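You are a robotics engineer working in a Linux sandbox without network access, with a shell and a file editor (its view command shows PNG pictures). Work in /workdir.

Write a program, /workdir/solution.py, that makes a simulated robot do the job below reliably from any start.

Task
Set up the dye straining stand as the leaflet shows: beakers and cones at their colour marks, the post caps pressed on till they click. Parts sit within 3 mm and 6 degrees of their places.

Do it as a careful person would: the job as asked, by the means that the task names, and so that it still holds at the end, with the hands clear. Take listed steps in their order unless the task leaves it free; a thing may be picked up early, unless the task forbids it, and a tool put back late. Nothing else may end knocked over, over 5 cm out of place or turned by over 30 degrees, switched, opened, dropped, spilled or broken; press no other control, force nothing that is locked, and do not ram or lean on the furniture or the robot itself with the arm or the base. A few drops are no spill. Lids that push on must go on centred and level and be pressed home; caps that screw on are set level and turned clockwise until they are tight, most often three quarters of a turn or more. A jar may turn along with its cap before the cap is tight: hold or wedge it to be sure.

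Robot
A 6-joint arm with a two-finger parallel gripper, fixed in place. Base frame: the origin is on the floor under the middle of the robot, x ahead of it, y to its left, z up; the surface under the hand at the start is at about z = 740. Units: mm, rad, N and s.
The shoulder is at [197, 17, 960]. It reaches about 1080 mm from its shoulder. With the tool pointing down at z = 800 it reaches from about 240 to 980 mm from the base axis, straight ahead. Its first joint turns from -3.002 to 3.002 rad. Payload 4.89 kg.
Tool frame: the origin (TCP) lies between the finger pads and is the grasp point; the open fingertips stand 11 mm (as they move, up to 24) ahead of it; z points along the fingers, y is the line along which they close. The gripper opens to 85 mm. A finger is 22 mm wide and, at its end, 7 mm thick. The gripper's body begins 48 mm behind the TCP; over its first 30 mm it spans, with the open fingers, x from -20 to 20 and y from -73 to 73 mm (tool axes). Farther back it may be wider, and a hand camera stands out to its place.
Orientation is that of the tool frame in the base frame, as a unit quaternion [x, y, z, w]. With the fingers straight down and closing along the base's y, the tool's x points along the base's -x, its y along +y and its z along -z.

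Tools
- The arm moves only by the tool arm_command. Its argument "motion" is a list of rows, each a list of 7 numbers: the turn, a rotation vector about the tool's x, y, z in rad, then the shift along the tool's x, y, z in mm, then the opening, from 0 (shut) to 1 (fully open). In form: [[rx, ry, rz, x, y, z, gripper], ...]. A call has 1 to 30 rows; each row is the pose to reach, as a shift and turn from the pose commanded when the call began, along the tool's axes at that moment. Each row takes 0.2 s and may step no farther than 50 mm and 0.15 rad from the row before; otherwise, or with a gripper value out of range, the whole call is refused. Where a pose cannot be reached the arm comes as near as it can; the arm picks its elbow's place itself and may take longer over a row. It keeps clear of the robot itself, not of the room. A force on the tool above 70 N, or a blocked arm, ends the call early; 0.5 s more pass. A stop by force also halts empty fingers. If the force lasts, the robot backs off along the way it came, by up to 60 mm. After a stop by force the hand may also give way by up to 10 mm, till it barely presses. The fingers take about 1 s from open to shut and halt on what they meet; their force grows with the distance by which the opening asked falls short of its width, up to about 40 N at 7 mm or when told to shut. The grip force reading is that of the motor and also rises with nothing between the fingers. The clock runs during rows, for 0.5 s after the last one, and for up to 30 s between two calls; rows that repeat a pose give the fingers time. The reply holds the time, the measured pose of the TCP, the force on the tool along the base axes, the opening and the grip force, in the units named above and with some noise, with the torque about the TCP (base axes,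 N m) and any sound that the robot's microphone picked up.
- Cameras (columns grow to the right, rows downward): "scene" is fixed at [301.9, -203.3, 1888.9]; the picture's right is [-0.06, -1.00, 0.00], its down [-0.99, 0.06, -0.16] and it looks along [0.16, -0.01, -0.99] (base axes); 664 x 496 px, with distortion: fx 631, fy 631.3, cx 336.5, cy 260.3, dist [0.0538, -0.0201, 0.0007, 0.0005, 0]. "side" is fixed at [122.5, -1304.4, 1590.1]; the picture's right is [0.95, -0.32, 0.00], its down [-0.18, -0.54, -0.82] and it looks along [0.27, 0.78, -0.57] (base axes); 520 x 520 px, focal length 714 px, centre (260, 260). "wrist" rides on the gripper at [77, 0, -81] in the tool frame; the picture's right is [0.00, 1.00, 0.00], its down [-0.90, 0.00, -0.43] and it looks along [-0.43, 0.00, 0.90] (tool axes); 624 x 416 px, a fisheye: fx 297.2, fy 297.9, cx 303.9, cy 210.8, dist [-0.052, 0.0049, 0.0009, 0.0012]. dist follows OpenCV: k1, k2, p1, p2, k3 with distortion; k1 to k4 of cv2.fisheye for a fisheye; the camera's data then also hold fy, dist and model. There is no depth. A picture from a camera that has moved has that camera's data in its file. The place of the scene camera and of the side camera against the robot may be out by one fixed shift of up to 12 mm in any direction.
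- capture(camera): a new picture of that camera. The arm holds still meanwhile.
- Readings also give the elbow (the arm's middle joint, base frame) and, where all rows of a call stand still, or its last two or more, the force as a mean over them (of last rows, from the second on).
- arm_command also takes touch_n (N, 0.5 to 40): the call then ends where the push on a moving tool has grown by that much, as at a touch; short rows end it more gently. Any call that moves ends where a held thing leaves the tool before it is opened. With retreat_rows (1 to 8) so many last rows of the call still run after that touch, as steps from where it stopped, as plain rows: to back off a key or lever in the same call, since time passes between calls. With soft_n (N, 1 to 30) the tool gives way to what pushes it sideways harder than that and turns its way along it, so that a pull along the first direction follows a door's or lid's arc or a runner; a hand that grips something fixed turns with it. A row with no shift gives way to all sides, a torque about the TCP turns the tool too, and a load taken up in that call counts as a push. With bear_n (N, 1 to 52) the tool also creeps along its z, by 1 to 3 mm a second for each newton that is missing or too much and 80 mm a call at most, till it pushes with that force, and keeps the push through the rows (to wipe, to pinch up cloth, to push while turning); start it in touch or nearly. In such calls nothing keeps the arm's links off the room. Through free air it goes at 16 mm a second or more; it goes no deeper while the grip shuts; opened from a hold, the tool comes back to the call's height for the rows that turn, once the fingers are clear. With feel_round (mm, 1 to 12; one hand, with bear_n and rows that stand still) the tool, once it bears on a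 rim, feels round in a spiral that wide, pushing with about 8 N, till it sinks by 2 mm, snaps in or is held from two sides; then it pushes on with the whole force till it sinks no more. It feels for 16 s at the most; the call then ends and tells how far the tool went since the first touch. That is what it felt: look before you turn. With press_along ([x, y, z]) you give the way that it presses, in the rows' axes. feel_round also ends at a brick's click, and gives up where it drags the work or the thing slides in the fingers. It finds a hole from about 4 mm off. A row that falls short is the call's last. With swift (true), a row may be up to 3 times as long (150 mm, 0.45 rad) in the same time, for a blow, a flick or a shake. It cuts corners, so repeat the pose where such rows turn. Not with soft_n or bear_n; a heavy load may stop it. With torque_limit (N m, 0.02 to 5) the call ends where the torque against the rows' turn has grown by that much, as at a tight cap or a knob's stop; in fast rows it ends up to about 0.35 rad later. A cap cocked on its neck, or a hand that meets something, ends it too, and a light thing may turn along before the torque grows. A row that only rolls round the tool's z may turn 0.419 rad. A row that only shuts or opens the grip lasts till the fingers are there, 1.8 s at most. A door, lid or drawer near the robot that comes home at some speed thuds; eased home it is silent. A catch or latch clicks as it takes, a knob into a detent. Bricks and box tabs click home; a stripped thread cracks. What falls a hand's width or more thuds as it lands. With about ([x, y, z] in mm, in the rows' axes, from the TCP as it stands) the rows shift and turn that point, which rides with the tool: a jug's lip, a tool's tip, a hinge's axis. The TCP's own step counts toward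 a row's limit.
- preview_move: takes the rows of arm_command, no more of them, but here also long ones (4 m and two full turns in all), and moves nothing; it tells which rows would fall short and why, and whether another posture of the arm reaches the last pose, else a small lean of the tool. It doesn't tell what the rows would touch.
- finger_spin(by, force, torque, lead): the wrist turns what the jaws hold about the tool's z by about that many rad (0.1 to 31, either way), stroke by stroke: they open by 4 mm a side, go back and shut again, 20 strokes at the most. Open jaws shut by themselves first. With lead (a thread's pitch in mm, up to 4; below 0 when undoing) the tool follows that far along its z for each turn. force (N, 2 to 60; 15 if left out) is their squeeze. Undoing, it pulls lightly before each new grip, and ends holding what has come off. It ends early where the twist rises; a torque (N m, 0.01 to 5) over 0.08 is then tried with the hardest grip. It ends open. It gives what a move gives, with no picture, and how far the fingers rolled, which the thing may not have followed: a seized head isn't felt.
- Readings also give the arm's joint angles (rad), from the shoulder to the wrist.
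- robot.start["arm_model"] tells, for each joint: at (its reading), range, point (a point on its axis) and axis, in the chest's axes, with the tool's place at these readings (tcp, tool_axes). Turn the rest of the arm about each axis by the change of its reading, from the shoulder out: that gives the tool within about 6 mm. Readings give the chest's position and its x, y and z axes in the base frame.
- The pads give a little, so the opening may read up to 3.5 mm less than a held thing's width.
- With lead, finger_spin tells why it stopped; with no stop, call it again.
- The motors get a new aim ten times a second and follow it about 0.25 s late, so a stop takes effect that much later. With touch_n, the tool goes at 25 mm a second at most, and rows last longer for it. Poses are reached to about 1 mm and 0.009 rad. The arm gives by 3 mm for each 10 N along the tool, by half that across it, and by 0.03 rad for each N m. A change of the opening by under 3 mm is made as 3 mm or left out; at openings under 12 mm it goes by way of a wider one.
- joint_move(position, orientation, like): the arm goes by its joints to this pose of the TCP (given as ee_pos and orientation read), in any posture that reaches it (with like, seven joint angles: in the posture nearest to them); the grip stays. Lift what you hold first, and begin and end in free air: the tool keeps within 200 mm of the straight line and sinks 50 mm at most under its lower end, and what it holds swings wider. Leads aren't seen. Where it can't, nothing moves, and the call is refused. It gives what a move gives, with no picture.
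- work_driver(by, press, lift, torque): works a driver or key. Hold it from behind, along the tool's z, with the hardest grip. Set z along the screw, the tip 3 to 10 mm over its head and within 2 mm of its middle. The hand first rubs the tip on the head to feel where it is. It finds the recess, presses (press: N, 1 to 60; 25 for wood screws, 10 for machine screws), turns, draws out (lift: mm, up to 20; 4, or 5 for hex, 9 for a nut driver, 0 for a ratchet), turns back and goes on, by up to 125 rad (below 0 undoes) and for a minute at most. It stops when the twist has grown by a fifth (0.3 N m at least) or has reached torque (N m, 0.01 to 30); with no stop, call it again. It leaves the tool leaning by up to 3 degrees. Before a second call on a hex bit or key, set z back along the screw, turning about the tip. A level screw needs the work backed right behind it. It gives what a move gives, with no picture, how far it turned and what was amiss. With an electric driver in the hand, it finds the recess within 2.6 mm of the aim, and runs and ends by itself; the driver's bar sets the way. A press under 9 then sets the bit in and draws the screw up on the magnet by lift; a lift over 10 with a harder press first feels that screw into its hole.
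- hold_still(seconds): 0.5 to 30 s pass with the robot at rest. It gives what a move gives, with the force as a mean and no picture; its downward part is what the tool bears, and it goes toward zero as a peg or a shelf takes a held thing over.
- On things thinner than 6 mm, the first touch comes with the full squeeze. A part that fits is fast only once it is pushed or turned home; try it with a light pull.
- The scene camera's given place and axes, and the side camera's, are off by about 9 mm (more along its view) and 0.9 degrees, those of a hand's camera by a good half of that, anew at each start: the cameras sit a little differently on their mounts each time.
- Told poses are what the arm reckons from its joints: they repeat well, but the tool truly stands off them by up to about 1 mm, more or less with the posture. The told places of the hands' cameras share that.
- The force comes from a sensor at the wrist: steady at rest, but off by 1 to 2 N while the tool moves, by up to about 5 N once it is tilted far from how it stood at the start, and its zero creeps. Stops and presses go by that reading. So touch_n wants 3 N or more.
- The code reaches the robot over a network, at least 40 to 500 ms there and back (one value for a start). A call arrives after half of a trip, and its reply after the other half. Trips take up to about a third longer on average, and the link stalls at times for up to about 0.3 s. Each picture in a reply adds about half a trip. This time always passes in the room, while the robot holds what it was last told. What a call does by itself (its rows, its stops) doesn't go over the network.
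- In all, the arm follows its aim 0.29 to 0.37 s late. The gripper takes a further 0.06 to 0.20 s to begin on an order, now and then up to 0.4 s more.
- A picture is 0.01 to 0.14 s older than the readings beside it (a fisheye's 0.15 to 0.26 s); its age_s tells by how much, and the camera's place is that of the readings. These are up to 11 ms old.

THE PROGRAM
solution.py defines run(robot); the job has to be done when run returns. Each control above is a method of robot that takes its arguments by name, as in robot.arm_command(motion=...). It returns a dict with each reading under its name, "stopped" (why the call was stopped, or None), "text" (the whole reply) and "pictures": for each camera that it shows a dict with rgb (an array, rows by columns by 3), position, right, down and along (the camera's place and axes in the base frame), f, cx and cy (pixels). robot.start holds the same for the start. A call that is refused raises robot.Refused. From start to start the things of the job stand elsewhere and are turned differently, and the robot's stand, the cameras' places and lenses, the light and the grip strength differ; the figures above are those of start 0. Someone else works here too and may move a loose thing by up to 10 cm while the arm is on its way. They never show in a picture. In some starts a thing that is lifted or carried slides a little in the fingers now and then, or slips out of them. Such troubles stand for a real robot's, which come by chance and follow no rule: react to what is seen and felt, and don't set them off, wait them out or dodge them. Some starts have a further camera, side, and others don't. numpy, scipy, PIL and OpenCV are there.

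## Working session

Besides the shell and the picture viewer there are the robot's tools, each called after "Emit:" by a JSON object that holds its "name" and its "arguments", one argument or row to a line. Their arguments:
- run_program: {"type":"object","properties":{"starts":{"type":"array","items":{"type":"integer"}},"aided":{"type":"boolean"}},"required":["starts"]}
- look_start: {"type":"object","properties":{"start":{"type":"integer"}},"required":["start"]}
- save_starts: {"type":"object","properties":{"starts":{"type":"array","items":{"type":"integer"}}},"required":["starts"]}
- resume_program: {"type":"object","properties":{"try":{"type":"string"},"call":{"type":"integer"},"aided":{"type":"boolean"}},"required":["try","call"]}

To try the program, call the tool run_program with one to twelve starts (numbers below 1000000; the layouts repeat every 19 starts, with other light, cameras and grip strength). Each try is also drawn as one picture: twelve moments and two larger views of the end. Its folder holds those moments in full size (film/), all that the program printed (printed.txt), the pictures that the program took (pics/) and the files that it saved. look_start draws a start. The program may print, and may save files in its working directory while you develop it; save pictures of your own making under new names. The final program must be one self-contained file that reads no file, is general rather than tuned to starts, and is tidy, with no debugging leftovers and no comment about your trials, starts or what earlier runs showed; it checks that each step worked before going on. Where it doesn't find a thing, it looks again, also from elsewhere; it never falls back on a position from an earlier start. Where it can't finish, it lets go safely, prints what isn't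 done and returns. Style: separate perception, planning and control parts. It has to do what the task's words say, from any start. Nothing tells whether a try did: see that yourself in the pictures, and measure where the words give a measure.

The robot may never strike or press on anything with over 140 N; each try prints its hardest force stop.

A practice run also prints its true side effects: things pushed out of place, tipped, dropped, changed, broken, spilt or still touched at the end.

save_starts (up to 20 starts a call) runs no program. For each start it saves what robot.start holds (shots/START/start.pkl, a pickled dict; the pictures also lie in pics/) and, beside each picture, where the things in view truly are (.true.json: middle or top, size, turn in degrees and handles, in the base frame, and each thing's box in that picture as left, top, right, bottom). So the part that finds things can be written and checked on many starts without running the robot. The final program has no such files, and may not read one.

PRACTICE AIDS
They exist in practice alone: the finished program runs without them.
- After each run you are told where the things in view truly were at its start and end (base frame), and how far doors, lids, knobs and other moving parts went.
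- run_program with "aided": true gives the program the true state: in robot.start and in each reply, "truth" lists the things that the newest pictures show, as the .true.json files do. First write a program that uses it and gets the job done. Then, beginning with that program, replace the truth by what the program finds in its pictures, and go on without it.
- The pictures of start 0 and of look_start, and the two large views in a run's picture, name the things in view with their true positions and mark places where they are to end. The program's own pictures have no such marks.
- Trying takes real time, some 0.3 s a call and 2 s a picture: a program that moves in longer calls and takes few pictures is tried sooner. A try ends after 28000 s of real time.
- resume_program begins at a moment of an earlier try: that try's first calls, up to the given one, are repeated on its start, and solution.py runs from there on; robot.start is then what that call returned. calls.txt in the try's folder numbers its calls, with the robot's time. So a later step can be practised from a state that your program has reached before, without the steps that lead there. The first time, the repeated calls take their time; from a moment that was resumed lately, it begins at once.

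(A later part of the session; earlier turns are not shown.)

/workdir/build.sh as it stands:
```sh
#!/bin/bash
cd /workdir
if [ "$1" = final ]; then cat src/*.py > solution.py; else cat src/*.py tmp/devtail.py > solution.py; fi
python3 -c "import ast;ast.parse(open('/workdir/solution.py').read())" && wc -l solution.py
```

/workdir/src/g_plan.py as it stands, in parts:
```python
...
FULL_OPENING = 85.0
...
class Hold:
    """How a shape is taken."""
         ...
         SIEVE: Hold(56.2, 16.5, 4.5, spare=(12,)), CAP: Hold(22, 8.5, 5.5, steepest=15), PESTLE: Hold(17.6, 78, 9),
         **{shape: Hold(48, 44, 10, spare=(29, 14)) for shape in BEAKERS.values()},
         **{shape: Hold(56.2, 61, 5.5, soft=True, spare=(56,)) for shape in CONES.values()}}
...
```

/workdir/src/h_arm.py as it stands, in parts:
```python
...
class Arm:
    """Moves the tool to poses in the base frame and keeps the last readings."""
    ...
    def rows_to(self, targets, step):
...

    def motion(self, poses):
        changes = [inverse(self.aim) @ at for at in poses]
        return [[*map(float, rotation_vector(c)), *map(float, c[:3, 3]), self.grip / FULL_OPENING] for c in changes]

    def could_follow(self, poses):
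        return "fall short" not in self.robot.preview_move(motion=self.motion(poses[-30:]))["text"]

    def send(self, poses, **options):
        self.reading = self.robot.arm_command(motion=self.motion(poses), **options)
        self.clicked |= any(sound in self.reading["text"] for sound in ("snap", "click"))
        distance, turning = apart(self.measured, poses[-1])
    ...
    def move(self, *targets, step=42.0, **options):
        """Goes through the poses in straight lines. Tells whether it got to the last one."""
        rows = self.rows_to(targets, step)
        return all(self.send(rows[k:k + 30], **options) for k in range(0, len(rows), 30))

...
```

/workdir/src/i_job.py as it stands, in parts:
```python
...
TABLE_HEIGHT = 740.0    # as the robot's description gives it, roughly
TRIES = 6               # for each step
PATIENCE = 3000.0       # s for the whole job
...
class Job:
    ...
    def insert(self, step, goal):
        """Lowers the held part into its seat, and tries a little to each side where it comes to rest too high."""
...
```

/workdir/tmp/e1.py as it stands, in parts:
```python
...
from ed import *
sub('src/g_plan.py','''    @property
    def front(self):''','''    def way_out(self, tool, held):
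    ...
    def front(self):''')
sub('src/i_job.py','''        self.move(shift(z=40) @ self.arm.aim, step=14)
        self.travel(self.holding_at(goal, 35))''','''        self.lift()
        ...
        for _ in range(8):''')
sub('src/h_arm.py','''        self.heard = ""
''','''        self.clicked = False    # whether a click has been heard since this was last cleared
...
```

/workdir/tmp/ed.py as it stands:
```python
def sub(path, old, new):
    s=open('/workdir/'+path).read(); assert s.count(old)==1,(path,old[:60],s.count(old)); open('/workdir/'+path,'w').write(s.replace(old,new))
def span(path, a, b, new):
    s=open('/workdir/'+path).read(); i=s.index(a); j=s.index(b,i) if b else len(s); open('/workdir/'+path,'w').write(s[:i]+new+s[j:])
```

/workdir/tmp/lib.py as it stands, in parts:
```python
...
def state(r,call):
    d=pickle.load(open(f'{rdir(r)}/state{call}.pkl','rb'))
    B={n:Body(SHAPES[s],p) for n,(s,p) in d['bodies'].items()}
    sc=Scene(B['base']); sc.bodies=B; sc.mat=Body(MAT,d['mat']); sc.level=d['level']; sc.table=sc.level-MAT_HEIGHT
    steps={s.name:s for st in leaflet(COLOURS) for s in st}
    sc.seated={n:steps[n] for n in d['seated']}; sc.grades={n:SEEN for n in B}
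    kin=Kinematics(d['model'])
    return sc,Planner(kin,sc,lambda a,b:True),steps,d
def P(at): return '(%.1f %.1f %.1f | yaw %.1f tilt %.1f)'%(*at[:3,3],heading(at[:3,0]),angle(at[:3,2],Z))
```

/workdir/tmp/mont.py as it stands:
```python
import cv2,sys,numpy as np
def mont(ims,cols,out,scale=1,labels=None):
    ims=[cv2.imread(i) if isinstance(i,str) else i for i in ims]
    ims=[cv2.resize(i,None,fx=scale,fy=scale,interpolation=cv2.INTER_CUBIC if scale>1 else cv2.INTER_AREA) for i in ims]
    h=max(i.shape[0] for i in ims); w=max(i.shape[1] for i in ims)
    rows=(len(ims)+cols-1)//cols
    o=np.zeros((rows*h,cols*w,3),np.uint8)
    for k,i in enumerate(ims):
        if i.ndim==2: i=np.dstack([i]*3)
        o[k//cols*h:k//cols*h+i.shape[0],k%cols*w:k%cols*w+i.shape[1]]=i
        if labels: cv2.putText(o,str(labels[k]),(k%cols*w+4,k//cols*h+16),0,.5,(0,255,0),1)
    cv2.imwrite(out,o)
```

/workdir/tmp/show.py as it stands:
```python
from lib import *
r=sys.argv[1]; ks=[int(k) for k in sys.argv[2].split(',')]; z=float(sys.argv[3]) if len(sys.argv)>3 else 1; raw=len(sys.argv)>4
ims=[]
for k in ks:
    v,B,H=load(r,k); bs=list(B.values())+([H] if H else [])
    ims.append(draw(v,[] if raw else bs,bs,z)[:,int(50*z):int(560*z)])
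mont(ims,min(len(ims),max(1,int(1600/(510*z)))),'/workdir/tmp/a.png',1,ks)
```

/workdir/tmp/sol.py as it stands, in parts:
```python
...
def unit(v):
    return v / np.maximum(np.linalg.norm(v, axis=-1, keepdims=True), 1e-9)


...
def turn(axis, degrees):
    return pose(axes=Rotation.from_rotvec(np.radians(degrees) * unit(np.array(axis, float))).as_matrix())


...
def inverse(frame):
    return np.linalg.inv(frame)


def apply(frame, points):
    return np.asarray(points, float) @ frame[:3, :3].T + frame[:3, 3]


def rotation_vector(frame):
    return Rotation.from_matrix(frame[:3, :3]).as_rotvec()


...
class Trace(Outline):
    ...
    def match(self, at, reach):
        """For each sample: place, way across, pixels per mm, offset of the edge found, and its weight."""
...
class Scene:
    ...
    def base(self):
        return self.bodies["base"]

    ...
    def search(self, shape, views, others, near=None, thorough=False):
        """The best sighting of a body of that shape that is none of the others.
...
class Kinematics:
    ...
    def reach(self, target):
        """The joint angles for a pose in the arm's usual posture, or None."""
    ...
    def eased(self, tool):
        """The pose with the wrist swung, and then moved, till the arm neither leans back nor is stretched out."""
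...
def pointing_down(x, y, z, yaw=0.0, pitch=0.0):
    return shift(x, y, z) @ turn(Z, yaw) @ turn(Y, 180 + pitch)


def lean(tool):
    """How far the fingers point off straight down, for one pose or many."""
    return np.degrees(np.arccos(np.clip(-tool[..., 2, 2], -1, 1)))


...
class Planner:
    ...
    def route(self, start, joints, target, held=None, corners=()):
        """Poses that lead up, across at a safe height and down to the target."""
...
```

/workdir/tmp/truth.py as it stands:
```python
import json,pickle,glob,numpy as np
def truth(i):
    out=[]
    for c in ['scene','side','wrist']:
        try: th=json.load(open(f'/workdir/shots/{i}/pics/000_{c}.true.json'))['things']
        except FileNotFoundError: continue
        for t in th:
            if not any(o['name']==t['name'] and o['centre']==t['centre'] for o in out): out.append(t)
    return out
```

```bash
cd /workdir && awk '/STEP teal beaker/{f=1} /STEP bridge/{f=0} f' runs/018_start38/dev.txt | grep -vE "stand True|seated |look" | cut -c1-170 | head -70
```

```text
STEP teal beaker t=262 real=591 call=160
  study loose teal beaker 0 True (426.2 199.0 744.7 | yaw -0.1 tilt 16.3) moved [ 0.38  0.75 -1.06] sup 0.87 TRUE teal beaker err [-0.83  0.1  -1.46] tilt 17
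    misfit [525.3  -26.36  16.25]
  plan loose teal beaker 0 final (426.2 199.0 744.7 | yaw 90.2 tilt 16.3) lean 4/12 yaw 90/-60 open 62
  stayed True sup 0.91
   send 13 {'touch_n': 4} ok short [ 0.3   0.12 -0.32] F [-0.3  0.5  0.4] op 62.5 
    held sup 0.71 n 70 d [-0.23  0.12 -0.  ] rot [ 0.06  0.   -0.01] FRESH
    TRUE teal beaker in tool [ 3.26 -0.58 25.03] err [-0.36  0.71  1.23] tilt 17 est 16.0
  grasped op 47.5 of 48 gf 27.0
   send 30 {} NOT short [-0.05 -1.09 -2.4 ] F [-0.5  0.4  0.4] op 40.5 stopped in row 30: the held thing left the tool; the commanded pose is now the measured one
SETBACK the teal beaker slipped out of the fingers
  inspect [('well plate', np.float64(0.96), 504), ('first post', np.float64(0.81), 392), ('second post', np.float64(0.82), 410), ('yellow beaker', np.float64(0.73), 222),
STEP teal beaker t=304 real=656 call=187
  locate loose teal beaker 0 False (382.7 -313.0 758.7 | yaw -33.7 tilt 4.5) moved [0. 0. 0.] sup 0.03
  locate loose teal beaker 0 True (380.4 -300.5 764.5 | yaw -1.8 tilt 48.0) moved [16.91  8.88 -3.72] sup 0.77
  study loose teal beaker 0 True (380.8 -300.5 763.9 | yaw 19.7 tilt 47.7) moved [ 0.34 -0.11 -0.5 ] sup 0.74 TRUE teal beaker err [-0.92  0.66 -1.61] tilt 49
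    misfit [ 98.74 -15.9   47.58]
  plan loose teal beaker 0 final (380.8 -300.5 763.9 | yaw 172.4 tilt 47.7) lean 18/30 yaw 172/60 open 62
  stayed True sup 0.47
   send 15 {'touch_n': 4} ok short [ 0.22 -0.08  0.3 ] F [-0.3  1.4 -0.4] op 62.5 
    held sup 0.82 n 31 d [ 2.34  0.18 -1.35] rot [0.36 2.4  0.05] FRESH
    TRUE teal beaker in tool [-7.19  0.43 21.97] err [ 2.03 -0.25  0.6 ] tilt 49 est 45.2
  grasped op 48.0 of 48 gf 30.6
    held sup 0.79 n 31 d [ 0.29 -0.02  0.  ] rot [-0.02  0.   -0.01] 
    TRUE teal beaker in tool [-6.97 -0.41 23.55] err [ 2.1   0.57 -0.98] tilt 4 est 0.3
   send 9 {'touch_n': 6} ok short [0.1  0.19 0.12] F [0.4 0.6 0. ] op 48.0 
    held sup 0.80 n 31 d [0.02 0.02 0.  ] rot [0.01 0.   0.  ] 
    TRUE teal beaker in tool [-7.19 -1.22 23.06] err [ 2.33  1.41 -0.49] tilt 4 est 0.4
   send 2 {'touch_n': 6} ok short [ 0.26 -0.02  0.13] F [0.2 0.8 0.2] op 48.0 
   send 2 {'touch_n': 5} ok short [ 0.26 -0.12 -0.07] F [0.1 0.6 0.2] op 48.0 
   send 13 {'touch_n': 5} NOT short [  0.26   0.18 -15.77] F [-0.1  0.5  1.4] op 48.0 stopped in row 5: TOUCH
    held sup 0.82 n 31 d [0.   0.02 0.  ] rot [0. 0. 0.] 
    TRUE teal beaker in tool [-7.28 -1.02 22.7 ] err [ 2.43  1.22 -0.13] tilt 4 est 0.3
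    misfit [ 0.44 12.79  0.28]
    misfit [ 0.44 12.79  0.28]
    misfit [ 0.44 12.79  0.28]
    held sup 0.80 n 31 d [-0.  0.  0.] rot [-0.  0. -0.] 
    TRUE teal beaker in tool [-7.38 -1.19 22.75] err [ 2.52  1.4  -0.18] tilt 4 est 0.4
   send 2 {'touch_n': 6} ok short [-0.51  0.08  0.28] F [ 0.1  1.  -0.4] op 48.0 
   send 2 {'touch_n': 5} ok short [ 0.19  0.12 -0.82] F [-0.1  0.5  0.2] op 48.0 
   send 13 {'touch_n': 5} NOT short [  0.29   0.12 -16.12] F [0.  0.8 0.6] op 48.0 stopped in row 4: TOUCH
    held sup 0.81 n 31 d [-0.01  0.02  0.  ] rot [-0.  0. -0.] 
    TRUE teal beaker in tool [-7.05 -1.18 23.02] err [ 2.18  1.4  -0.44] tilt 4 est 0.4
    misfit [ 1.4  12.82  0.33]
    misfit [ 1.4  12.82  0.33]
    misfit [ 1.4  12.82  0.33]
    held sup 0.82 n 31 d [0.   0.01 0.  ] rot [-0.  0. -0.] 
    TRUE teal beaker in tool [-7.25 -1.33 23.47] err [ 2.39  1.56 -0.9 ] tilt 4 est 0.4
   send 2 {'touch_n': 6} ok short [0.08 0.37 0.7 ] F [0.  1.  0.1] op 48.0 
   send 2 {'touch_n': 5} ok short [-0.02 -0.07  0.3 ] F [0.5 0.9 0.2] op 48.0 
   send 13 {'touch_n': 5} NOT short [ -0.12  -0.07 -15.2 ] F [-0.1  0.5  0.4] op 48.0 stopped in row 5: TOUCH
    held sup 0.82 n 31 d [ 0.01 -0.    0.  ] rot [-0.01  0.   -0.  ] 
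    TRUE teal beaker in tool [-7.84 -0.67 22.93] err [ 2.98  0.9  -0.36] tilt 4 est 0.1
    misfit [ 0.99 12.28  0.28]
    misfit [ 0.99 12.28  0.28]
    misfit [ 0.99 12.28  0.28]
    held sup 0.79 n 31 d [-0.01 -0.01  0.  ] rot [-0.01  0.   -0.  ] 
    TRUE teal beaker in tool [-7.64 -0.8  22.46] err [2.77 1.02 0.12] tilt 4 est 0.1
   send 2 {'touch_n': 6} ok short [-0.29 -0.17 -0.27] F [ 0.   0.7 -0.4] op 48.0 
   send 2 {'touch_n': 5} ok short [ 0.17 -0.47 -0.67] F [-0.1  1.1  0.2] op 48.0 
   send 13 {'touch_n': 5} NOT short [  0.07  -0.47 -16.27] F [0.2 0.3 1.2] op 48.0 stopped in row 5: TOUCH
    held sup 0.82 n 31 d [0.02 0.02 0.  ] rot [0.01 0.   0.  ] 
    TRUE teal beaker in tool [-7.03 -0.91 23.34] err [ 2.18  1.14 -0.76] tilt 4 est 0.3
    misfit [ 1.53 13.28  0.21]
    misfit [ 1.53 13.28  0.21]
    misfit [ 1.53 13.28  0.21]
    held sup 0.82 n 31 d [-0.02 -0.02  0.  ] rot [-0.01  0.   -0.01] 
    TRUE teal beaker in tool [-6.8  -0.84 23.13] err [ 1.93  1.05 -0.55] tilt 4 est 0.2
   send 2 {'touch_n': 6} ok short [-0.22 -0.44 -0.22] F [-0.1  1.2 -0.5] op 48.0 
    held sup 0.81 n 31 d [ 0. -0.  0.] rot [-0.01  0.   -0.  ] 
```

```bash
cd /workdir && awk '/STEP teal beaker/{f=1} /STEP bridge/{f=0} f' runs/018_start38/dev.txt | awk '/would not/{f=1} f' | grep -vE "stand True|seated " | cut -c1-170 | head -50; grep -n "FRESH" -B1 runs/018_start38/dev.txt | grep look | sed -n 6,9p
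```

```text
SETBACK the teal beaker would not go into its place
   look 73 t=443 aim-view [ 0.06 -0.19  0.37] 0.30
    held sup 0.53 n 12 d [-0.27 -0.01 -0.  ] rot [-0.01 -0.   -0.01] 
    TRUE teal beaker in tool [-7.13  0.35 22.4 ] err [ 1.86 -0.14  0.19] tilt 52 est 48.0
   send 6 {'touch_n': 5} ok short [ 0.11 -0.34 -0.42] F [-0.1  1.  -0.6] op 48.0 
   send 13 {'touch_n': 3} NOT short [ 0.21 -0.34 -4.32] F [-0.5  0.8  0.7] op 48.0 stopped in row 12: TOUCH
   look 74 t=452 aim-view [ 0.25 -0.05  0.61] 0.21
   look 75 t=452 aim-view [-0. -0.  0.] 0.00
  inspect [('well plate', np.float64(0.97), 378), ('first post', np.float64(0.83), 28), ('second post', np.float64(0.89), 400), ('yellow beaker', np.float64(0.92), 234), 
STEP teal beaker t=452 real=1071 call=289
   look 76 t=452 aim-view [ 0.  0. -0.] 0.00
  locate loose teal beaker 0 False (380.7 -300.2 764.1 | yaw 172.1 tilt 47.5) moved [0. 0. 0.] sup 0.17
   look 77 t=466 aim-view [-0.73  0.42 -0.45] 0.16
  locate loose teal beaker 0 True (378.5 -298.0 763.4 | yaw 177.4 tilt 50.3) moved [-1.19  3.82 -1.71] sup 0.73
   look 78 t=470 aim-view [ 0.64 -0.22  0.41] 0.35
   look 79 t=475 aim-view [-0.7  -0.03 -0.4 ] 0.23
   look 80 t=480 aim-view [-0.05 -0.58  0.08] 0.27
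  study loose teal beaker 0 True (378.1 -297.2 764.2 | yaw -154.9 tilt 50.9) moved [-0.2   0.6   0.47] sup 0.76 TRUE teal beaker err [-0.45  1.38 -1.56] tilt 53
    misfit [100.99 -16.74  50.79]
  plan loose teal beaker 0 final (378.1 -297.2 764.2 | yaw 176.5 tilt 50.9) lean 21/30 yaw 176/60 open 62
   look 81 t=493 aim-view [0.49 0.97 0.3 ] 0.32
  stayed True sup 0.41
   send 15 {'touch_n': 4} ok short [ 0.59  0.36 -0.04] F [ 0.   1.2 -0.7] op 61.6 
   look 82 t=501 aim-view [ 0.18  0.45 -0.08] 0.24
    held sup 0.69 n 11 d [ 1.67  0.14 -2.09] rot [ 0.21 -0.26  0.04] FRESH
    TRUE teal beaker in tool [-7.33  0.93 22.66] err [ 1.5  -0.79 -0.64] tilt 53 est 51.3
  grasped op 47.3 of 48 gf 27.4
   look 83 t=515 aim-view [-0.6  -1.05 -0.29] 0.19
    held sup 0.43 n 30 d [ 0.06 -0.04  0.  ] rot [-0.01  0.   -0.01] 
    TRUE teal beaker in tool [-6.72 -0.61 22.93] err [ 0.96  0.71 -0.91] tilt 1 est 0.1
   send 9 {'touch_n': 6} ok short [0.31 0.29 0.43] F [-0.3  0.4  0.3] op 47.3 
   look 84 t=518 aim-view [0.28 0.25 0.43] 0.14
    STEADINESS 0.07
    held sup 0.85 n 30 d [-6.22  0.06 -0.39] rot [ 0.11 -0.96  0.01] 
    TRUE teal beaker in tool [-9.   -1.26 20.9 ] err [-2.99  1.42  0.74] tilt 3 est 0.9
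   send 2 {'touch_n': 6} ok short [-0.04 -0.64 -0.2 ] F [ 0.3  0.8 -0.2] op 47.3 
   look 85 t=521 aim-view [ 0.17 -0.59 -0.25] 0.26
    held sup 0.85 n 30 d [-0.01  0.    0.  ] rot [-0.01 -0.   -0.  ] 
    TRUE teal beaker in tool [-9.83 -0.65 21.1 ] err [-2.17  0.81  0.53] tilt 4 est 0.4
   send 2 {'touch_n': 6} ok short [ 0.13  0.48 -0.15] F [0.  1.1 0.1] op 47.3 
   send 2 {'touch_n': 5} ok short [0.03 0.68 0.15] F [0.  0.2 0.2] op 47.3 
   send 13 {'touch_n': 5} NOT short [ -0.07   0.78 -12.45] F [0.5 0.5 1.1] op 47.3 stopped in row 7: TOUCH
   look 86 t=526 aim-view [-0.12 -0.16 -0.14] 0.15
    held sup 0.85 n 30 d [-0.01  0.   -0.  ] rot [-0.01 -0.   -0.  ] 
    TRUE teal beaker in tool [-9.7  -0.95 20.51] err [-2.32  1.11  1.13] tilt 4 est 0.2
    misfit [0.7  9.58 0.21]
    misfit [0.7  9.58 0.21]
   send 6 {'bear_n': 9, 'soft_n': 2} ok short [-0.7 -0.5  0.2] F [-1.   1.1  7.7] op 47.3 
   look 87 t=530 aim-view [ 0.57  0.47 -0.23] 0.48
    held sup 0.85 n 30 d [-0.03 -0.    0.  ] rot [-0.01 -0.   -0.01] 
185-   look 45 t=289 aim-view [ 0.6   0.16 -0.56] 0.52
209-   look 54 t=352 aim-view [0.04 0.13 0.48] 0.14
358-   look 82 t=501 aim-view [ 0.18  0.45 -0.08] 0.24
435-   look 99 t=601 aim-view [ 0.47 -0.01 -0.24] 0.40
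```

```bash
cd /workdir && sed -n 388,470p runs/018_start38/dev.txt | grep -E "STEP|plan|grasped|NOT|SETB|TRUE|bear|look 7" | cut -c1-150; cd tmp; python3 show.py 018_start38 54,55,57,74,76,77 1
```

```text
    TRUE teal beaker in tool [-10.21  -0.92  21.4 ] err [-1.83  1.08  0.23] tilt 4 est 0.1
    TRUE teal beaker in tool [-9.35 -0.23 20.92] err [-2.68  0.41  0.72] tilt 4 est 0.2
   send 13 {'touch_n': 5} NOT short [-0.01 -0.38 -4.03] F [0.7 0.2 1.4] op 47.3 stopped in row 13: TOUCH
    TRUE teal beaker in tool [-10.31  -0.95  21.16] err [-1.73  1.14  0.48] tilt 4 est 0.3
STEP bridge t=544 real=1279 call=342
  plan loose bridge 0 final (347.0 -239.5 748.3 | yaw -89.8 tilt 0.0) lean 0/0 yaw -90/-90 open 72
   send 12 {'touch_n': 4} NOT short [ 0.25  1.06 -6.25] F [-0.8  0.3  0.6] op 72.4 stopped in row 12: TOUCH
SETBACK the fingers did not close on the bridge
STEP bridge t=569 real=1319 call=356
  study loose bridge 0 True (360.2 -162.2 748.2 | yaw -89.2 tilt 0.0) moved [ 0.2  -0.14 -0.04] sup 0.97 TRUE bridge err [-0.77  0.84 -0.75] tilt 0
  plan loose bridge 0 final (360.2 -162.2 748.2 | yaw 90.8 tilt 0.0) lean 0/0 yaw 91/-90 open 72
    TRUE bridge in tool [ 0.89 -0.33 15.34] err [-0.47  0.62  0.3 ] tilt 0 est 0.3
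  grasped op 58.1 of 58 gf 33.8
    TRUE bridge in tool [-0.68  0.5  14.79] err [ 1.08 -0.23  0.86] tilt 0 est 0.2
    TRUE bridge in tool [-0.97  0.14 14.69] err [1.36 0.13 0.97] tilt 0 est 0.2
   send 20 {'touch_n': 5} NOT short [-0.57 -0.41 -2.85] F [-0.6  0.6  0.6] op 58.1 stopped in row 20: TOUCH
    TRUE bridge in tool [-0.6   0.49 15.06] err [ 0.99 -0.25  0.6 ] tilt 0 est 0.2
STEP first cap t=629 real=1436 call=390
  study loose cap 0 True (348.1 -569.3 748.3 | yaw -0.2 tilt 0.0) moved [ 0.02 -0.14 -0.01] sup 0.90 TRUE mesh sieve err [-12.89  89.66  -1.74] tilt 0
```

View /workdir/tmp/a.png

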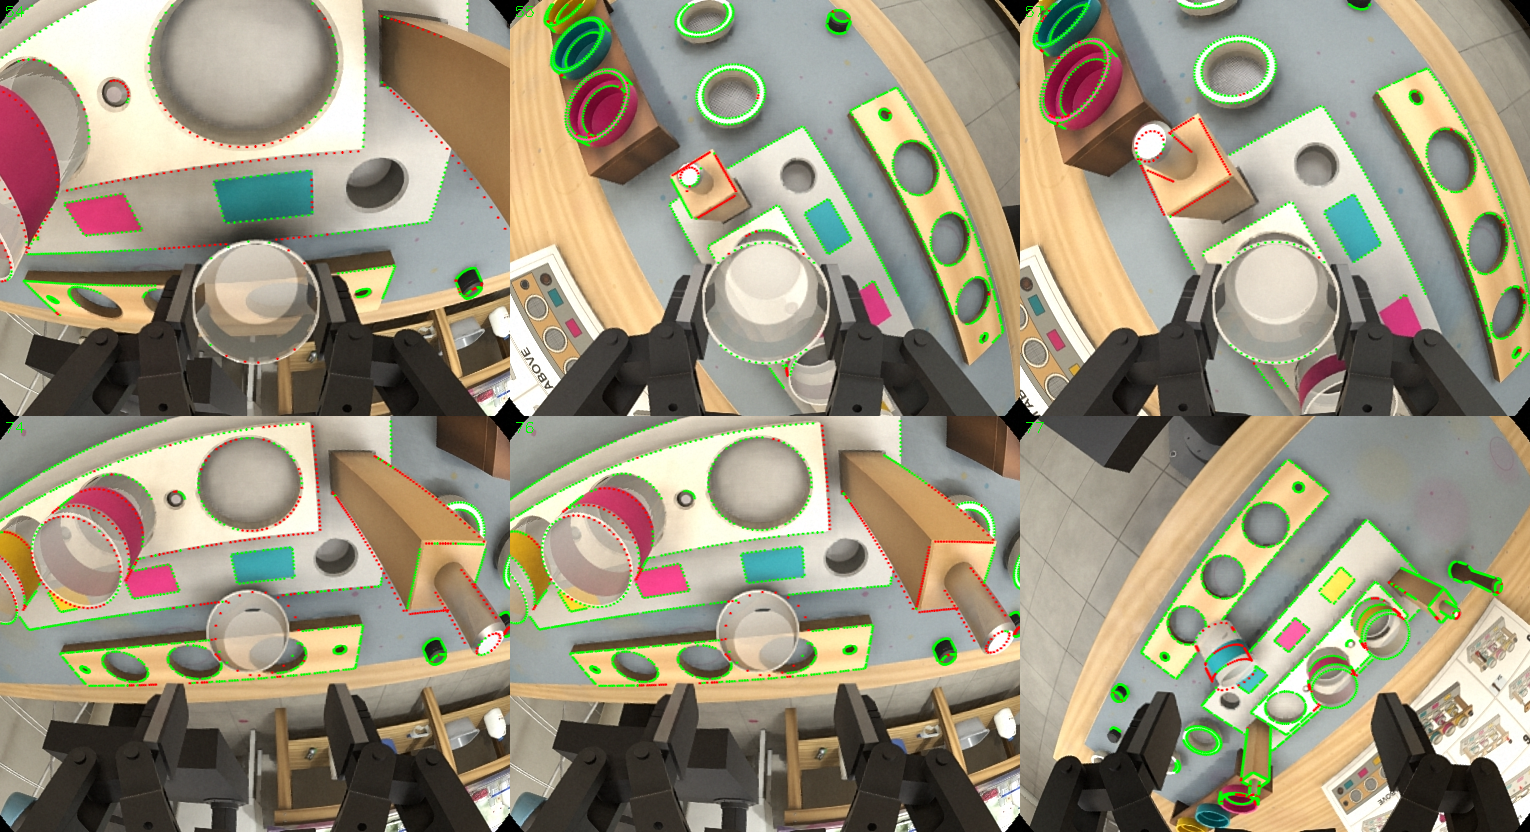

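```bash
cd /workdir && sed -n 268,300p runs/018_start38/calls.txt | cut -c1-140; cat > tmp/t33.py <<'EOF'
from lib import *
sc,pl,steps,d=state('018_start38',289); kin=pl.kinematics
aim=d['aim']; j=np.array(d['reading']['joint angles'])[kin.live]; print(P(aim),lean(aim),j, kin.limits.T)
place=apply(sc.base.pose,(-90,0,0))
t=kin.eased(pointing_down(*place[:2],sc.level+270,0,5))
for at in pl.route(aim,j,t):
    print(P(at),'%.0f'%lean(at),kin.reach(at))
EOF
cd tmp; python3 t33.py; cd ..; for r in runs/01[68]_*; do python3 - $r <<'EOF'
import sys,re
L=[l for l in open(sys.argv[1]+'/dev.txt') if l.startswith('   look')]
n=[l.split()[1] for l in L if re.search(r'aim-view \[\s*-?0\.\s+-?0\.\s+-?0\.\s*\] 0.00',l)]
print(sys.argv[1][-11:],n)
EOF
done
```

```text
268 445.9 s arm_command
269 448.9 s arm_command
270 450.4 s arm_command
271 452.4 s arm_command
272 452.6 s preview_move
273 452.8 s preview_move
274 453.0 s preview_move
275 453.3 s preview_move
276 453.5 s preview_move
277 453.7 s preview_move
278 453.9 s preview_move
279 454.2 s preview_move
280 454.7 s capture
281 455.0 s preview_move
282 455.2 s preview_move
283 455.5 s preview_move
284 455.7 s preview_move
285 455.9 s preview_move
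286 456.1 s preview_move
287 456.4 s preview_move
288 456.6 s preview_move
289 457.1 s capture
290 457.7 s preview_move
291 457.9 s preview_move
292 458.1 s preview_move
293 458.4 s preview_move
294 458.6 s preview_move
295 458.8 s preview_move
296 459.0 s preview_move
297 459.3 s preview_move
298 459.8 s capture
299 460.5 s preview_move
300 465.9 s arm_command
(438.9 -307.1 870.9 | yaw -7.9 tilt 160.1) 19.878656808251492 [-0.84  0.33  1.9   1.96  1.8   2.46] [[-2.97 -1.66  0.03 -1.15 -2.97 -3.05]
 [ 2.97  1.95  2.86  4.76  2.97  3.05]]
(438.9 -307.1 936.4 | yaw -7.9 tilt 160.1) 20 [-0.84  0.24  1.82  1.79  1.8   2.46]
(442.5 -293.9 937.5 | yaw 8.5 tilt 161.3) 19 [-0.83  0.21  1.85  1.81  1.78  2.21]
(446.1 -280.8 938.3 | yaw 24.5 tilt 162.6) 17 [-0.81  0.19  1.87  1.83  1.77  1.95]
(449.6 -267.6 938.6 | yaw 40.1 tilt 163.8) 16 [-0.79  0.17  1.9   1.85  1.76  1.69]
(453.2 -254.4 938.5 | yaw 55.5 tilt 165.1) 15 [-0.77  0.15  1.92  1.87  1.74  1.43]
(456.8 -241.2 938.1 | yaw 70.7 tilt 166.3) 14 [-0.76  0.13  1.94  1.89  1.73  1.18]
(460.4 -228.1 937.3 | yaw 85.9 tilt 167.5) 12 [-0.74  0.12  1.97  1.92  1.71  0.92]
(463.9 -214.9 937.3 | yaw 101.3 tilt 168.8) 11 [-0.72  0.1   1.99  1.94  1.7   0.66]
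(467.5 -201.7 937.2 | yaw 116.8 tilt 170.0) 10 [-0.7   0.08  2.01  1.96  1.68  0.41]
(471.1 -188.5 936.8 | yaw 132.5 tilt 171.3) 9 [-0.68  0.07  2.03  1.98  1.67  0.15]
(474.6 -175.3 936.2 | yaw 148.3 tilt 172.5) 7 [-0.66  0.05  2.05  2.    1.65 -0.1 ]
(478.2 -162.2 935.5 | yaw 164.2 tilt 173.8) 6 [-0.64  0.04  2.07  2.02  1.64 -0.36]
(481.8 -149.0 1018.3 | yaw -180.0 tilt 175.0) 5 [-0.62 -0.06  1.94  1.8   1.62 -0.61]
(481.8 -149.0 1018.3 | yaw 180.0 tilt 175.0) 5 [-0.62 -0.06  1.94  1.8   1.62 -0.61]
016_start10 []
016_start12 []
016_start14 []
/016_start2 []
/016_start3 ['73']
/016_start5 []
/016_start8 []
/016_start9 []
018_start38 ['75', '76']
018_start39 []
018_start42 []
018_start44 []
018_start45 []
018_start49 []
018_start51 []
018_start53 []
018_start54 []
018_start55 []
018_start56 ['66']
018_start60 ['55']
```

```bash
cd /workdir && cat > solution.py <<'EOF'
import numpy as np
def run(robot):
    print(robot.start['joint angles'])
    for k in range(0,85,20):
        pass
    r=robot.arm_command(motion=[[0,0,-0.1*(k+1),0,0,0,1] for k in range(10)]); print(r['joint angles'])
    s=-np.sign(r['joint angles'][-1])
    for name,w in (('wrapped',lambda a:(a+np.pi)%(2*np.pi)-np.pi),('unwrapped',lambda a:a)):
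        for sg in (1,-1):
            print(name,sg,robot.preview_move(motion=[[0,0,sg*w(0.26*(k+1)),0,0,0,1] for k in range(13)])['text'][:150])
    for name,w in (('wrapped',lambda a:(a+np.pi)%(2*np.pi)-np.pi),):
        try:
            r=robot.arm_command(motion=[[0,0,s*w(0.12*(k+1)),0,0,0,1] for k in range(29)]); print(name,r['joint angles'],r['stopped'])
        except robot.Refused as e: print('refused',e)
EOF
```

```text
(no output)
```

Emit:
{"name": "run_program", "arguments": {
  "starts": [0],
  "aided": true
}}

```text
start 0: the program ran to its end; ended at 10 s after 6 calls; force stops 0; side effects: none; picture: runs/019_start0/film.png
truly, at the start (base frame, mm): stand base middle [483.0, -240.0, 765.0], turned -90.0 degrees; well plate middle [316.0, 166.0, 755.0], turned -86.0 degrees; bridge middle [348.0, -240.0, 755.0], turned -90.0 degrees; square post middle [551.0, 141.0, 816.0], turned -90.0 degrees; square post middle [551.0, 61.0, 816.0], turned -90.0 degrees; yellow beaker middle [446.0, 63.0, 778.0], turned -90.0 degrees; yellow filter cone middle [549.0, -618.0, 789.0], turned -90.0 degrees; mesh sieve middle [458.0, -445.0, 759.0], turned 30.0 degrees; pink beaker middle [450.0, -54.0, 778.0], turned -90.0 degrees; pink filter cone middle [549.0, -470.0, 789.0], turned -90.0 degrees; mesh sieve middle [439.0, -538.0, 759.0], turned -90.0 degrees; teal beaker middle [426.0, 207.0, 774.0], turned 119.0 degrees; teal filter cone middle [549.0, -544.0, 789.0], turned -90.0 degrees; mesh sieve middle [361.0, -659.0, 759.0], turned 112.0 degrees; pestle middle [559.0, -40.0, 795.0], turned 25.0 degrees; post cap middle [323.0, -475.0, 758.0], turned -180.0 degrees
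truly, at the end (base frame, mm): stand base middle [483.0, -240.0, 765.0], turned -90.0 degrees; well plate middle [316.0, 166.0, 755.0], turned -86.0 degrees; bridge middle [348.0, -240.0, 755.0], turned -90.0 degrees; square post middle [551.0, 141.0, 816.0], turned -90.0 degrees; square post middle [551.0, 61.0, 816.0], turned -90.0 degrees; yellow beaker middle [446.0, 63.0, 778.0], turned -90.0 degrees; yellow filter cone middle [549.0, -618.0, 789.0], turned -90.0 degrees; mesh sieve middle [458.0, -445.0, 759.0], turned 30.0 degrees; pink beaker middle [450.0, -54.0, 778.0], turned -90.0 degrees; pink filter cone middle [549.0, -470.0, 789.0], turned -90.0 degrees; mesh sieve middle [439.0, -538.0, 759.0], turned -90.0 degrees; teal beaker middle [426.0, 207.0, 774.0], turned 119.0 degrees; teal filter cone middle [549.0, -544.0, 789.0], turned -90.0 degrees; mesh sieve middle [361.0, -659.0, 759.0], turned 112.0 degrees; pestle middle [559.0, -40.0, 795.0], turned 25.0 degrees; post cap middle [323.0, -475.0, 758.0], turned -180.0 degrees
[-1.447, 0.192, 0.0, 1.567, 1.759, 1.571, -1.447]
[-1.445, 0.192, 0.0, 1.566, 1.758, 1.571, -2.445]
wrapped 1 would fall short: row 13 (row 13: joint 6 at its end (1 is at the shoulder); short by 1.0 mm and 2.286 rad; another posture of the arm reaches the las
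wrapped -1 would fall short: row 3, 4, 5, 6, 7, 8, 9, 10, 11, 12, 13 (row 3: joint 6 at its end (1 is at the shoulder); short by 2.0 mm and 0.157 rad; another po
unwrapped 1 every row is in reach
unwrapped -1 would fall short: row 3, 4, 5, 6, 7, 8, 9, 10, 11, 12, 13 (row 3: joint 6 at its end (1 is at the shoulder); short by 2.0 mm and 0.157 rad; another po
wrapped [-1.445, 0.192, 0.0, 1.566, 1.758, 1.573, 1.033] None
```

```bash
cd /workdir && cat > tmp/t34.py <<'EOF'
import glob,re
for r in sorted(glob.glob('/workdir/runs/01[2-8]_*')):
    try: L=open(r+'/dev.txt').read().split('\n')
    except: continue
    cur=None
    for l in L+['STEP']:
        if l.startswith('STEP') or l.startswith('  plan'):
            if cur and cur['lean']>10 and cur['n']: print(r[-11:],cur)
            cur=None
        m=re.match(r'  plan loose (.*) \d final .*tilt ([\d.]+)\) lean (\d+)/(\d+)',l)
        if m: cur=dict(name=m[1],tilt=m[2],lean=int(m[4]),n=0,x=None)
        if cur:
            if re.search(r"send (1\d|2\d) \{'touch_n': 5\}",l): cur['n']+=1
            m=re.search(r'TRUE .* in tool \[\s*(\S+) .*err \[(.*?)\] tilt (\d+)',l)
            if m: cur['x']=m[1]; cur['err']=' '.join(m[2].split()); cur['tt']=m[3]
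EOF
python3 tmp/t34.py
```

```text
012_start19 {'name': 'teal beaker', 'tilt': '17.8', 'lean': 12, 'n': 1, 'x': '5.34', 'err': '0.07 1.02 0.98', 'tt': '0'}
012_start27 {'name': 'yellow cone', 'tilt': '0.0', 'lean': 12, 'n': 1, 'x': '3.43', 'err': '2.87 0.74 0.06', 'tt': '0'}
012_start27 {'name': 'pestle', 'tilt': '0.0', 'lean': 12, 'n': 1, 'x': '-6.97', 'err': '0.63 1.56 1.93', 'tt': '1'}
012_start31 {'name': 'teal beaker', 'tilt': '16.9', 'lean': 12, 'n': 1, 'x': '1.35', 'err': '1.45 -0.67 2.3', 'tt': '1'}
012_start31 {'name': 'yellow cone', 'tilt': '0.0', 'lean': 18, 'n': 1, 'x': '6.06', 'err': '2.24 -0.49 -0.38', 'tt': '1'}
012_start33 {'name': 'well plate', 'tilt': '0.0', 'lean': 30, 'n': 1, 'x': '4.84', 'err': '0.95 0.45 -0.26', 'tt': '0'}
013_start33 {'name': 'well plate', 'tilt': '0.0', 'lean': 30, 'n': 1, 'x': '5.52', 'err': '0.38 0.01 0.38', 'tt': '0'}
/015_start3 {'name': 'well plate', 'tilt': '0.0', 'lean': 30, 'n': 1, 'x': '-26.91', 'err': '0.32 1.25 -1.16', 'tt': '0'}
015_start33 {'name': 'well plate', 'tilt': '0.0', 'lean': 30, 'n': 1, 'x': '25.41', 'err': '0.48 -0.01 0.36', 'tt': '0'}
015_start33 {'name': 'post', 'tilt': '13.6', 'lean': 24, 'n': 7, 'x': '-8.33', 'err': '0.08 1.26 0.88', 'tt': '14'}
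015_start33 {'name': 'post', 'tilt': '14.4', 'lean': 24, 'n': 1, 'x': '-7.69', 'err': '-0.25 0.25 1.76', 'tt': '0'}
015_start33 {'name': 'yellow beaker', 'tilt': '0.0', 'lean': 12, 'n': 1, 'x': '-2.76', 'err': '0.36 0.44 -0.11', 'tt': '1'}
015_start33 {'name': 'pink beaker', 'tilt': '0.0', 'lean': 12, 'n': 1, 'x': '-2.94', 'err': '0.11 0.19 0.72', 'tt': '0'}
015_start33 {'name': 'teal beaker', 'tilt': '0.0', 'lean': 12, 'n': 1, 'x': '1.98', 'err': '1.11 1.02 0.52', 'tt': '0'}
/015_start4 {'name': 'well plate', 'tilt': '0.0', 'lean': 30, 'n': 1, 'x': '38.58', 'err': '-0.65 -0.65 0.23', 'tt': '0'}
/015_start4 {'name': 'yellow cone', 'tilt': '65.0', 'lean': 24, 'n': 1, 'x': '-12.98', 'err': '0.34 -1.46 0.16', 'tt': '0'}
/015_start4 {'name': 'pestle', 'tilt': '0.0', 'lean': 12, 'n': 1, 'x': '6.41', 'err': '1.12 -0.45 0.08', 'tt': '0'}
/015_start8 {'name': 'yellow cone', 'tilt': '0.0', 'lean': 12, 'n': 1, 'x': '5.98', 'err': '-0.21 0.98 0.59', 'tt': '0'}
/015_start8 {'name': 'pink cone', 'tilt': '65.0', 'lean': 30, 'n': 1, 'x': '17.', 'err': '-0.52 -0.04 0.96', 'tt': '1'}
/015_start8 {'name': 'pestle', 'tilt': '0.0', 'lean': 12, 'n': 1, 'x': '6.22', 'err': '1.46 0.35 2.22', 'tt': '0'}
016_start12 {'name': 'teal beaker', 'tilt': '25.5', 'lean': 24, 'n': 1, 'x': '-5.5', 'err': '0.08 -1.02 -0.1', 'tt': '1'}
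016_start12 {'name': 'yellow cone', 'tilt': '0.0', 'lean': 18, 'n': 1, 'x': '9.36', 'err': '-1.12 0.53 0.3', 'tt': '0'}
016_start14 {'name': 'well plate', 'tilt': '0.0', 'lean': 30, 'n': 1, 'x': '-4.85', 'err': '-0.71 -0.02 0.49', 'tt': '0'}
016_start14 {'name': 'teal beaker', 'tilt': '0.0', 'lean': 24, 'n': 1, 'x': '-6.03', 'err': '0.13 -0.93 -0.64', 'tt': '0'}
/016_start3 {'name': 'well plate', 'tilt': '0.0', 'lean': 24, 'n': 1, 'x': '30.29', 'err': '-0.23 -0.02 -0.38', 'tt': '0'}
/016_start3 {'name': 'teal beaker', 'tilt': '0.0', 'lean': 12, 'n': 1, 'x': '2.58', 'err': '0.79 0.63 -0.58', 'tt': '0'}
/016_start8 {'name': 'yellow cone', 'tilt': '0.0', 'lean': 12, 'n': 1, 'x': '5.44', 'err': '0.08 0.53 -0.49', 'tt': '0'}
/016_start8 {'name': 'pestle', 'tilt': '0.0', 'lean': 12, 'n': 1, 'x': '6.01', 'err': '0.43 0.01 -0.09', 'tt': '0'}
018_start38 {'name': 'teal beaker', 'tilt': '47.7', 'lean': 30, 'n': 7, 'x': '-7.13', 'err': '1.86 -0.14 0.19', 'tt': '52'}
018_start38 {'name': 'teal beaker', 'tilt': '50.9', 'lean': 30, 'n': 2, 'x': '-10.31', 'err': '-1.73 1.14 0.48', 'tt': '4'}
018_start39 {'name': 'well plate', 'tilt': '0.0', 'lean': 18, 'n': 1, 'x': '-0.45', 'err': '0.63 0.42 -0.55', 'tt': '0'}
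018_start42 {'name': 'well plate', 'tilt': '0.0', 'lean': 24, 'n': 1, 'x': '-38.52', 'err': '-1.2 0.12 1.18', 'tt': '0'}
018_start49 {'name': 'well plate', 'tilt': '0.0', 'lean': 18, 'n': 1, 'x': '-0.79', 'err': '0.65 0.49 0.39', 'tt': '0'}
018_start51 {'name': 'well plate', 'tilt': '0.0', 'lean': 12, 'n': 1, 'x': '35.7', 'err': '0.61 -0.67 -0.32', 'tt': '0'}
018_start53 {'name': 'well plate', 'tilt': '0.0', 'lean': 18, 'n': 1, 'x': '-35.62', 'err': '-0.48 0.25 0.15', 'tt': '0'}
018_start54 {'name': 'teal beaker', 'tilt': '20.1', 'lean': 18, 'n': 1, 'x': '2.5', 'err': '1.34 -1.09 0.89', 'tt': '0'}
018_start60 {'name': 'well plate', 'tilt': '0.0', 'lean': 24, 'n': 1, 'x': '31.78', 'err': '-1.09 0.72 -0.6', 'tt': '0'}
018_start60 {'name': 'yellow cone', 'tilt': '65.0', 'lean': 24, 'n': 1, 'x': '12.66', 'err': '-0.78 0.64 -0.35', 'tt': '0'}
018_start60 {'name': 'sieve', 'tilt': '0.0', 'lean': 24, 'n': 1, 'x': '-2.85', 'err': '-0.47 0.75 0.4', 'tt': '0'}
```

```bash
cd /workdir && cat > tmp/e2.py <<'EOF'
import sys; sys.path.insert(0,'/workdir/tmp')
from ed import *
sub('src/g_plan.py','Hold(48, 44, 10, spare=(29, 14))','Hold(48, 44, 10, steepest=20, spare=(29, 14))')
sub('src/i_job.py','TRIES = 6 ','TRIES = 9 ')
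span('src/h_arm.py','    def motion(self, poses):','    def could_follow','''    def motion(self, poses):
        """The poses as the robot's rows. A turn that passes half a circle goes on growing."""
        rows, turned = [], np.zeros(3)
        for change in inverse(self.aim) @ np.array(poses):
            short = rotation_vector(change)
            turned = min(short, short - 2 * np.pi * unit(short), key=lambda way: np.linalg.norm(way - turned))
            rows.append([*map(float, turned), *map(float, change[:3, 3]), self.grip / FULL_OPENING])
        return rows

''')
EOF
python3 tmp/e2.py; cat src/*.py > solution.py; cat >> solution.py <<'EOF'

def run(robot):
    arm=Arm(robot)
    print(arm.move(arm.aim@turn(Z,-60)),arm.joints)
    way=[arm.aim@turn(Z,a)@turn(Y,a/15) for a in range(14,225,14)]
    print(arm.could_follow(way),np.round(arm.motion(arm.rows_to(way,42))[-1],2),len(arm.rows_to(way,42)))
    print(arm.move(*way),arm.joints)
EOF
```

```text
(no output)
```

Emit:
{"name": "run_program", "arguments": {
  "starts": [0],
  "aided": true
}}

```text
start 0: the program ran to its end; ended at 11 s after 4 calls; force stops 0; side effects: none; picture: runs/020_start0/film.png
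truly, at the start (base frame, mm): stand base middle [483.0, -240.0, 765.0], turned -90.0 degrees; well plate middle [316.0, 166.0, 755.0], turned -86.0 degrees; bridge middle [348.0, -240.0, 755.0], turned -90.0 degrees; square post middle [551.0, 141.0, 816.0], turned -90.0 degrees; square post middle [551.0, 61.0, 816.0], turned -90.0 degrees; yellow beaker middle [446.0, 63.0, 778.0], turned -90.0 degrees; yellow filter cone middle [549.0, -618.0, 789.0], turned -90.0 degrees; mesh sieve middle [458.0, -445.0, 759.0], turned 30.0 degrees; pink beaker middle [450.0, -54.0, 778.0], turned -90.0 degrees; pink filter cone middle [549.0, -470.0, 789.0], turned -90.0 degrees; mesh sieve middle [439.0, -538.0, 759.0], turned -90.0 degrees; teal beaker middle [426.0, 207.0, 774.0], turned 119.0 degrees; teal filter cone middle [549.0, -544.0, 789.0], turned -90.0 degrees; mesh sieve middle [361.0, -659.0, 759.0], turned 112.0 degrees; pestle middle [559.0, -40.0, 795.0], turned 25.0 degrees; post cap middle [323.0, -475.0, 758.0], turned -180.0 degrees
truly, at the end (base frame, mm): stand base middle [483.0, -240.0, 765.0], turned -90.0 degrees; well plate middle [316.0, 166.0, 755.0], turned -86.0 degrees; bridge middle [348.0, -240.0, 755.0], turned -90.0 degrees; square post middle [551.0, 141.0, 816.0], turned -90.0 degrees; square post middle [551.0, 61.0, 816.0], turned -90.0 degrees; yellow beaker middle [446.0, 63.0, 778.0], turned -90.0 degrees; yellow filter cone middle [549.0, -618.0, 789.0], turned -90.0 degrees; mesh sieve middle [458.0, -445.0, 759.0], turned 30.0 degrees; pink beaker middle [450.0, -54.0, 778.0], turned -90.0 degrees; pink filter cone middle [549.0, -470.0, 789.0], turned -90.0 degrees; mesh sieve middle [439.0, -538.0, 759.0], turned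 -90.0 degrees; teal beaker middle [426.0, 207.0, 774.0], turned 119.0 degrees; teal filter cone middle [549.0, -544.0, 789.0], turned -90.0 degrees; mesh sieve middle [361.0, -659.0, 759.0], turned 112.0 degrees; pestle middle [559.0, -40.0, 795.0], turned 25.0 degrees; post cap middle [323.0, -475.0, 758.0], turned -180.0 degrees
True [-1.445  0.192  0.     1.566  1.758  1.571 -2.492]
True [-0.51 -0.2   3.86  0.   -0.    0.    1.  ] 32
True [-1.555  0.192  0.     1.569  1.689  1.319  1.3  ]
```

```bash
cd /workdir && ./build.sh
```

```text
2371 solution.py
```

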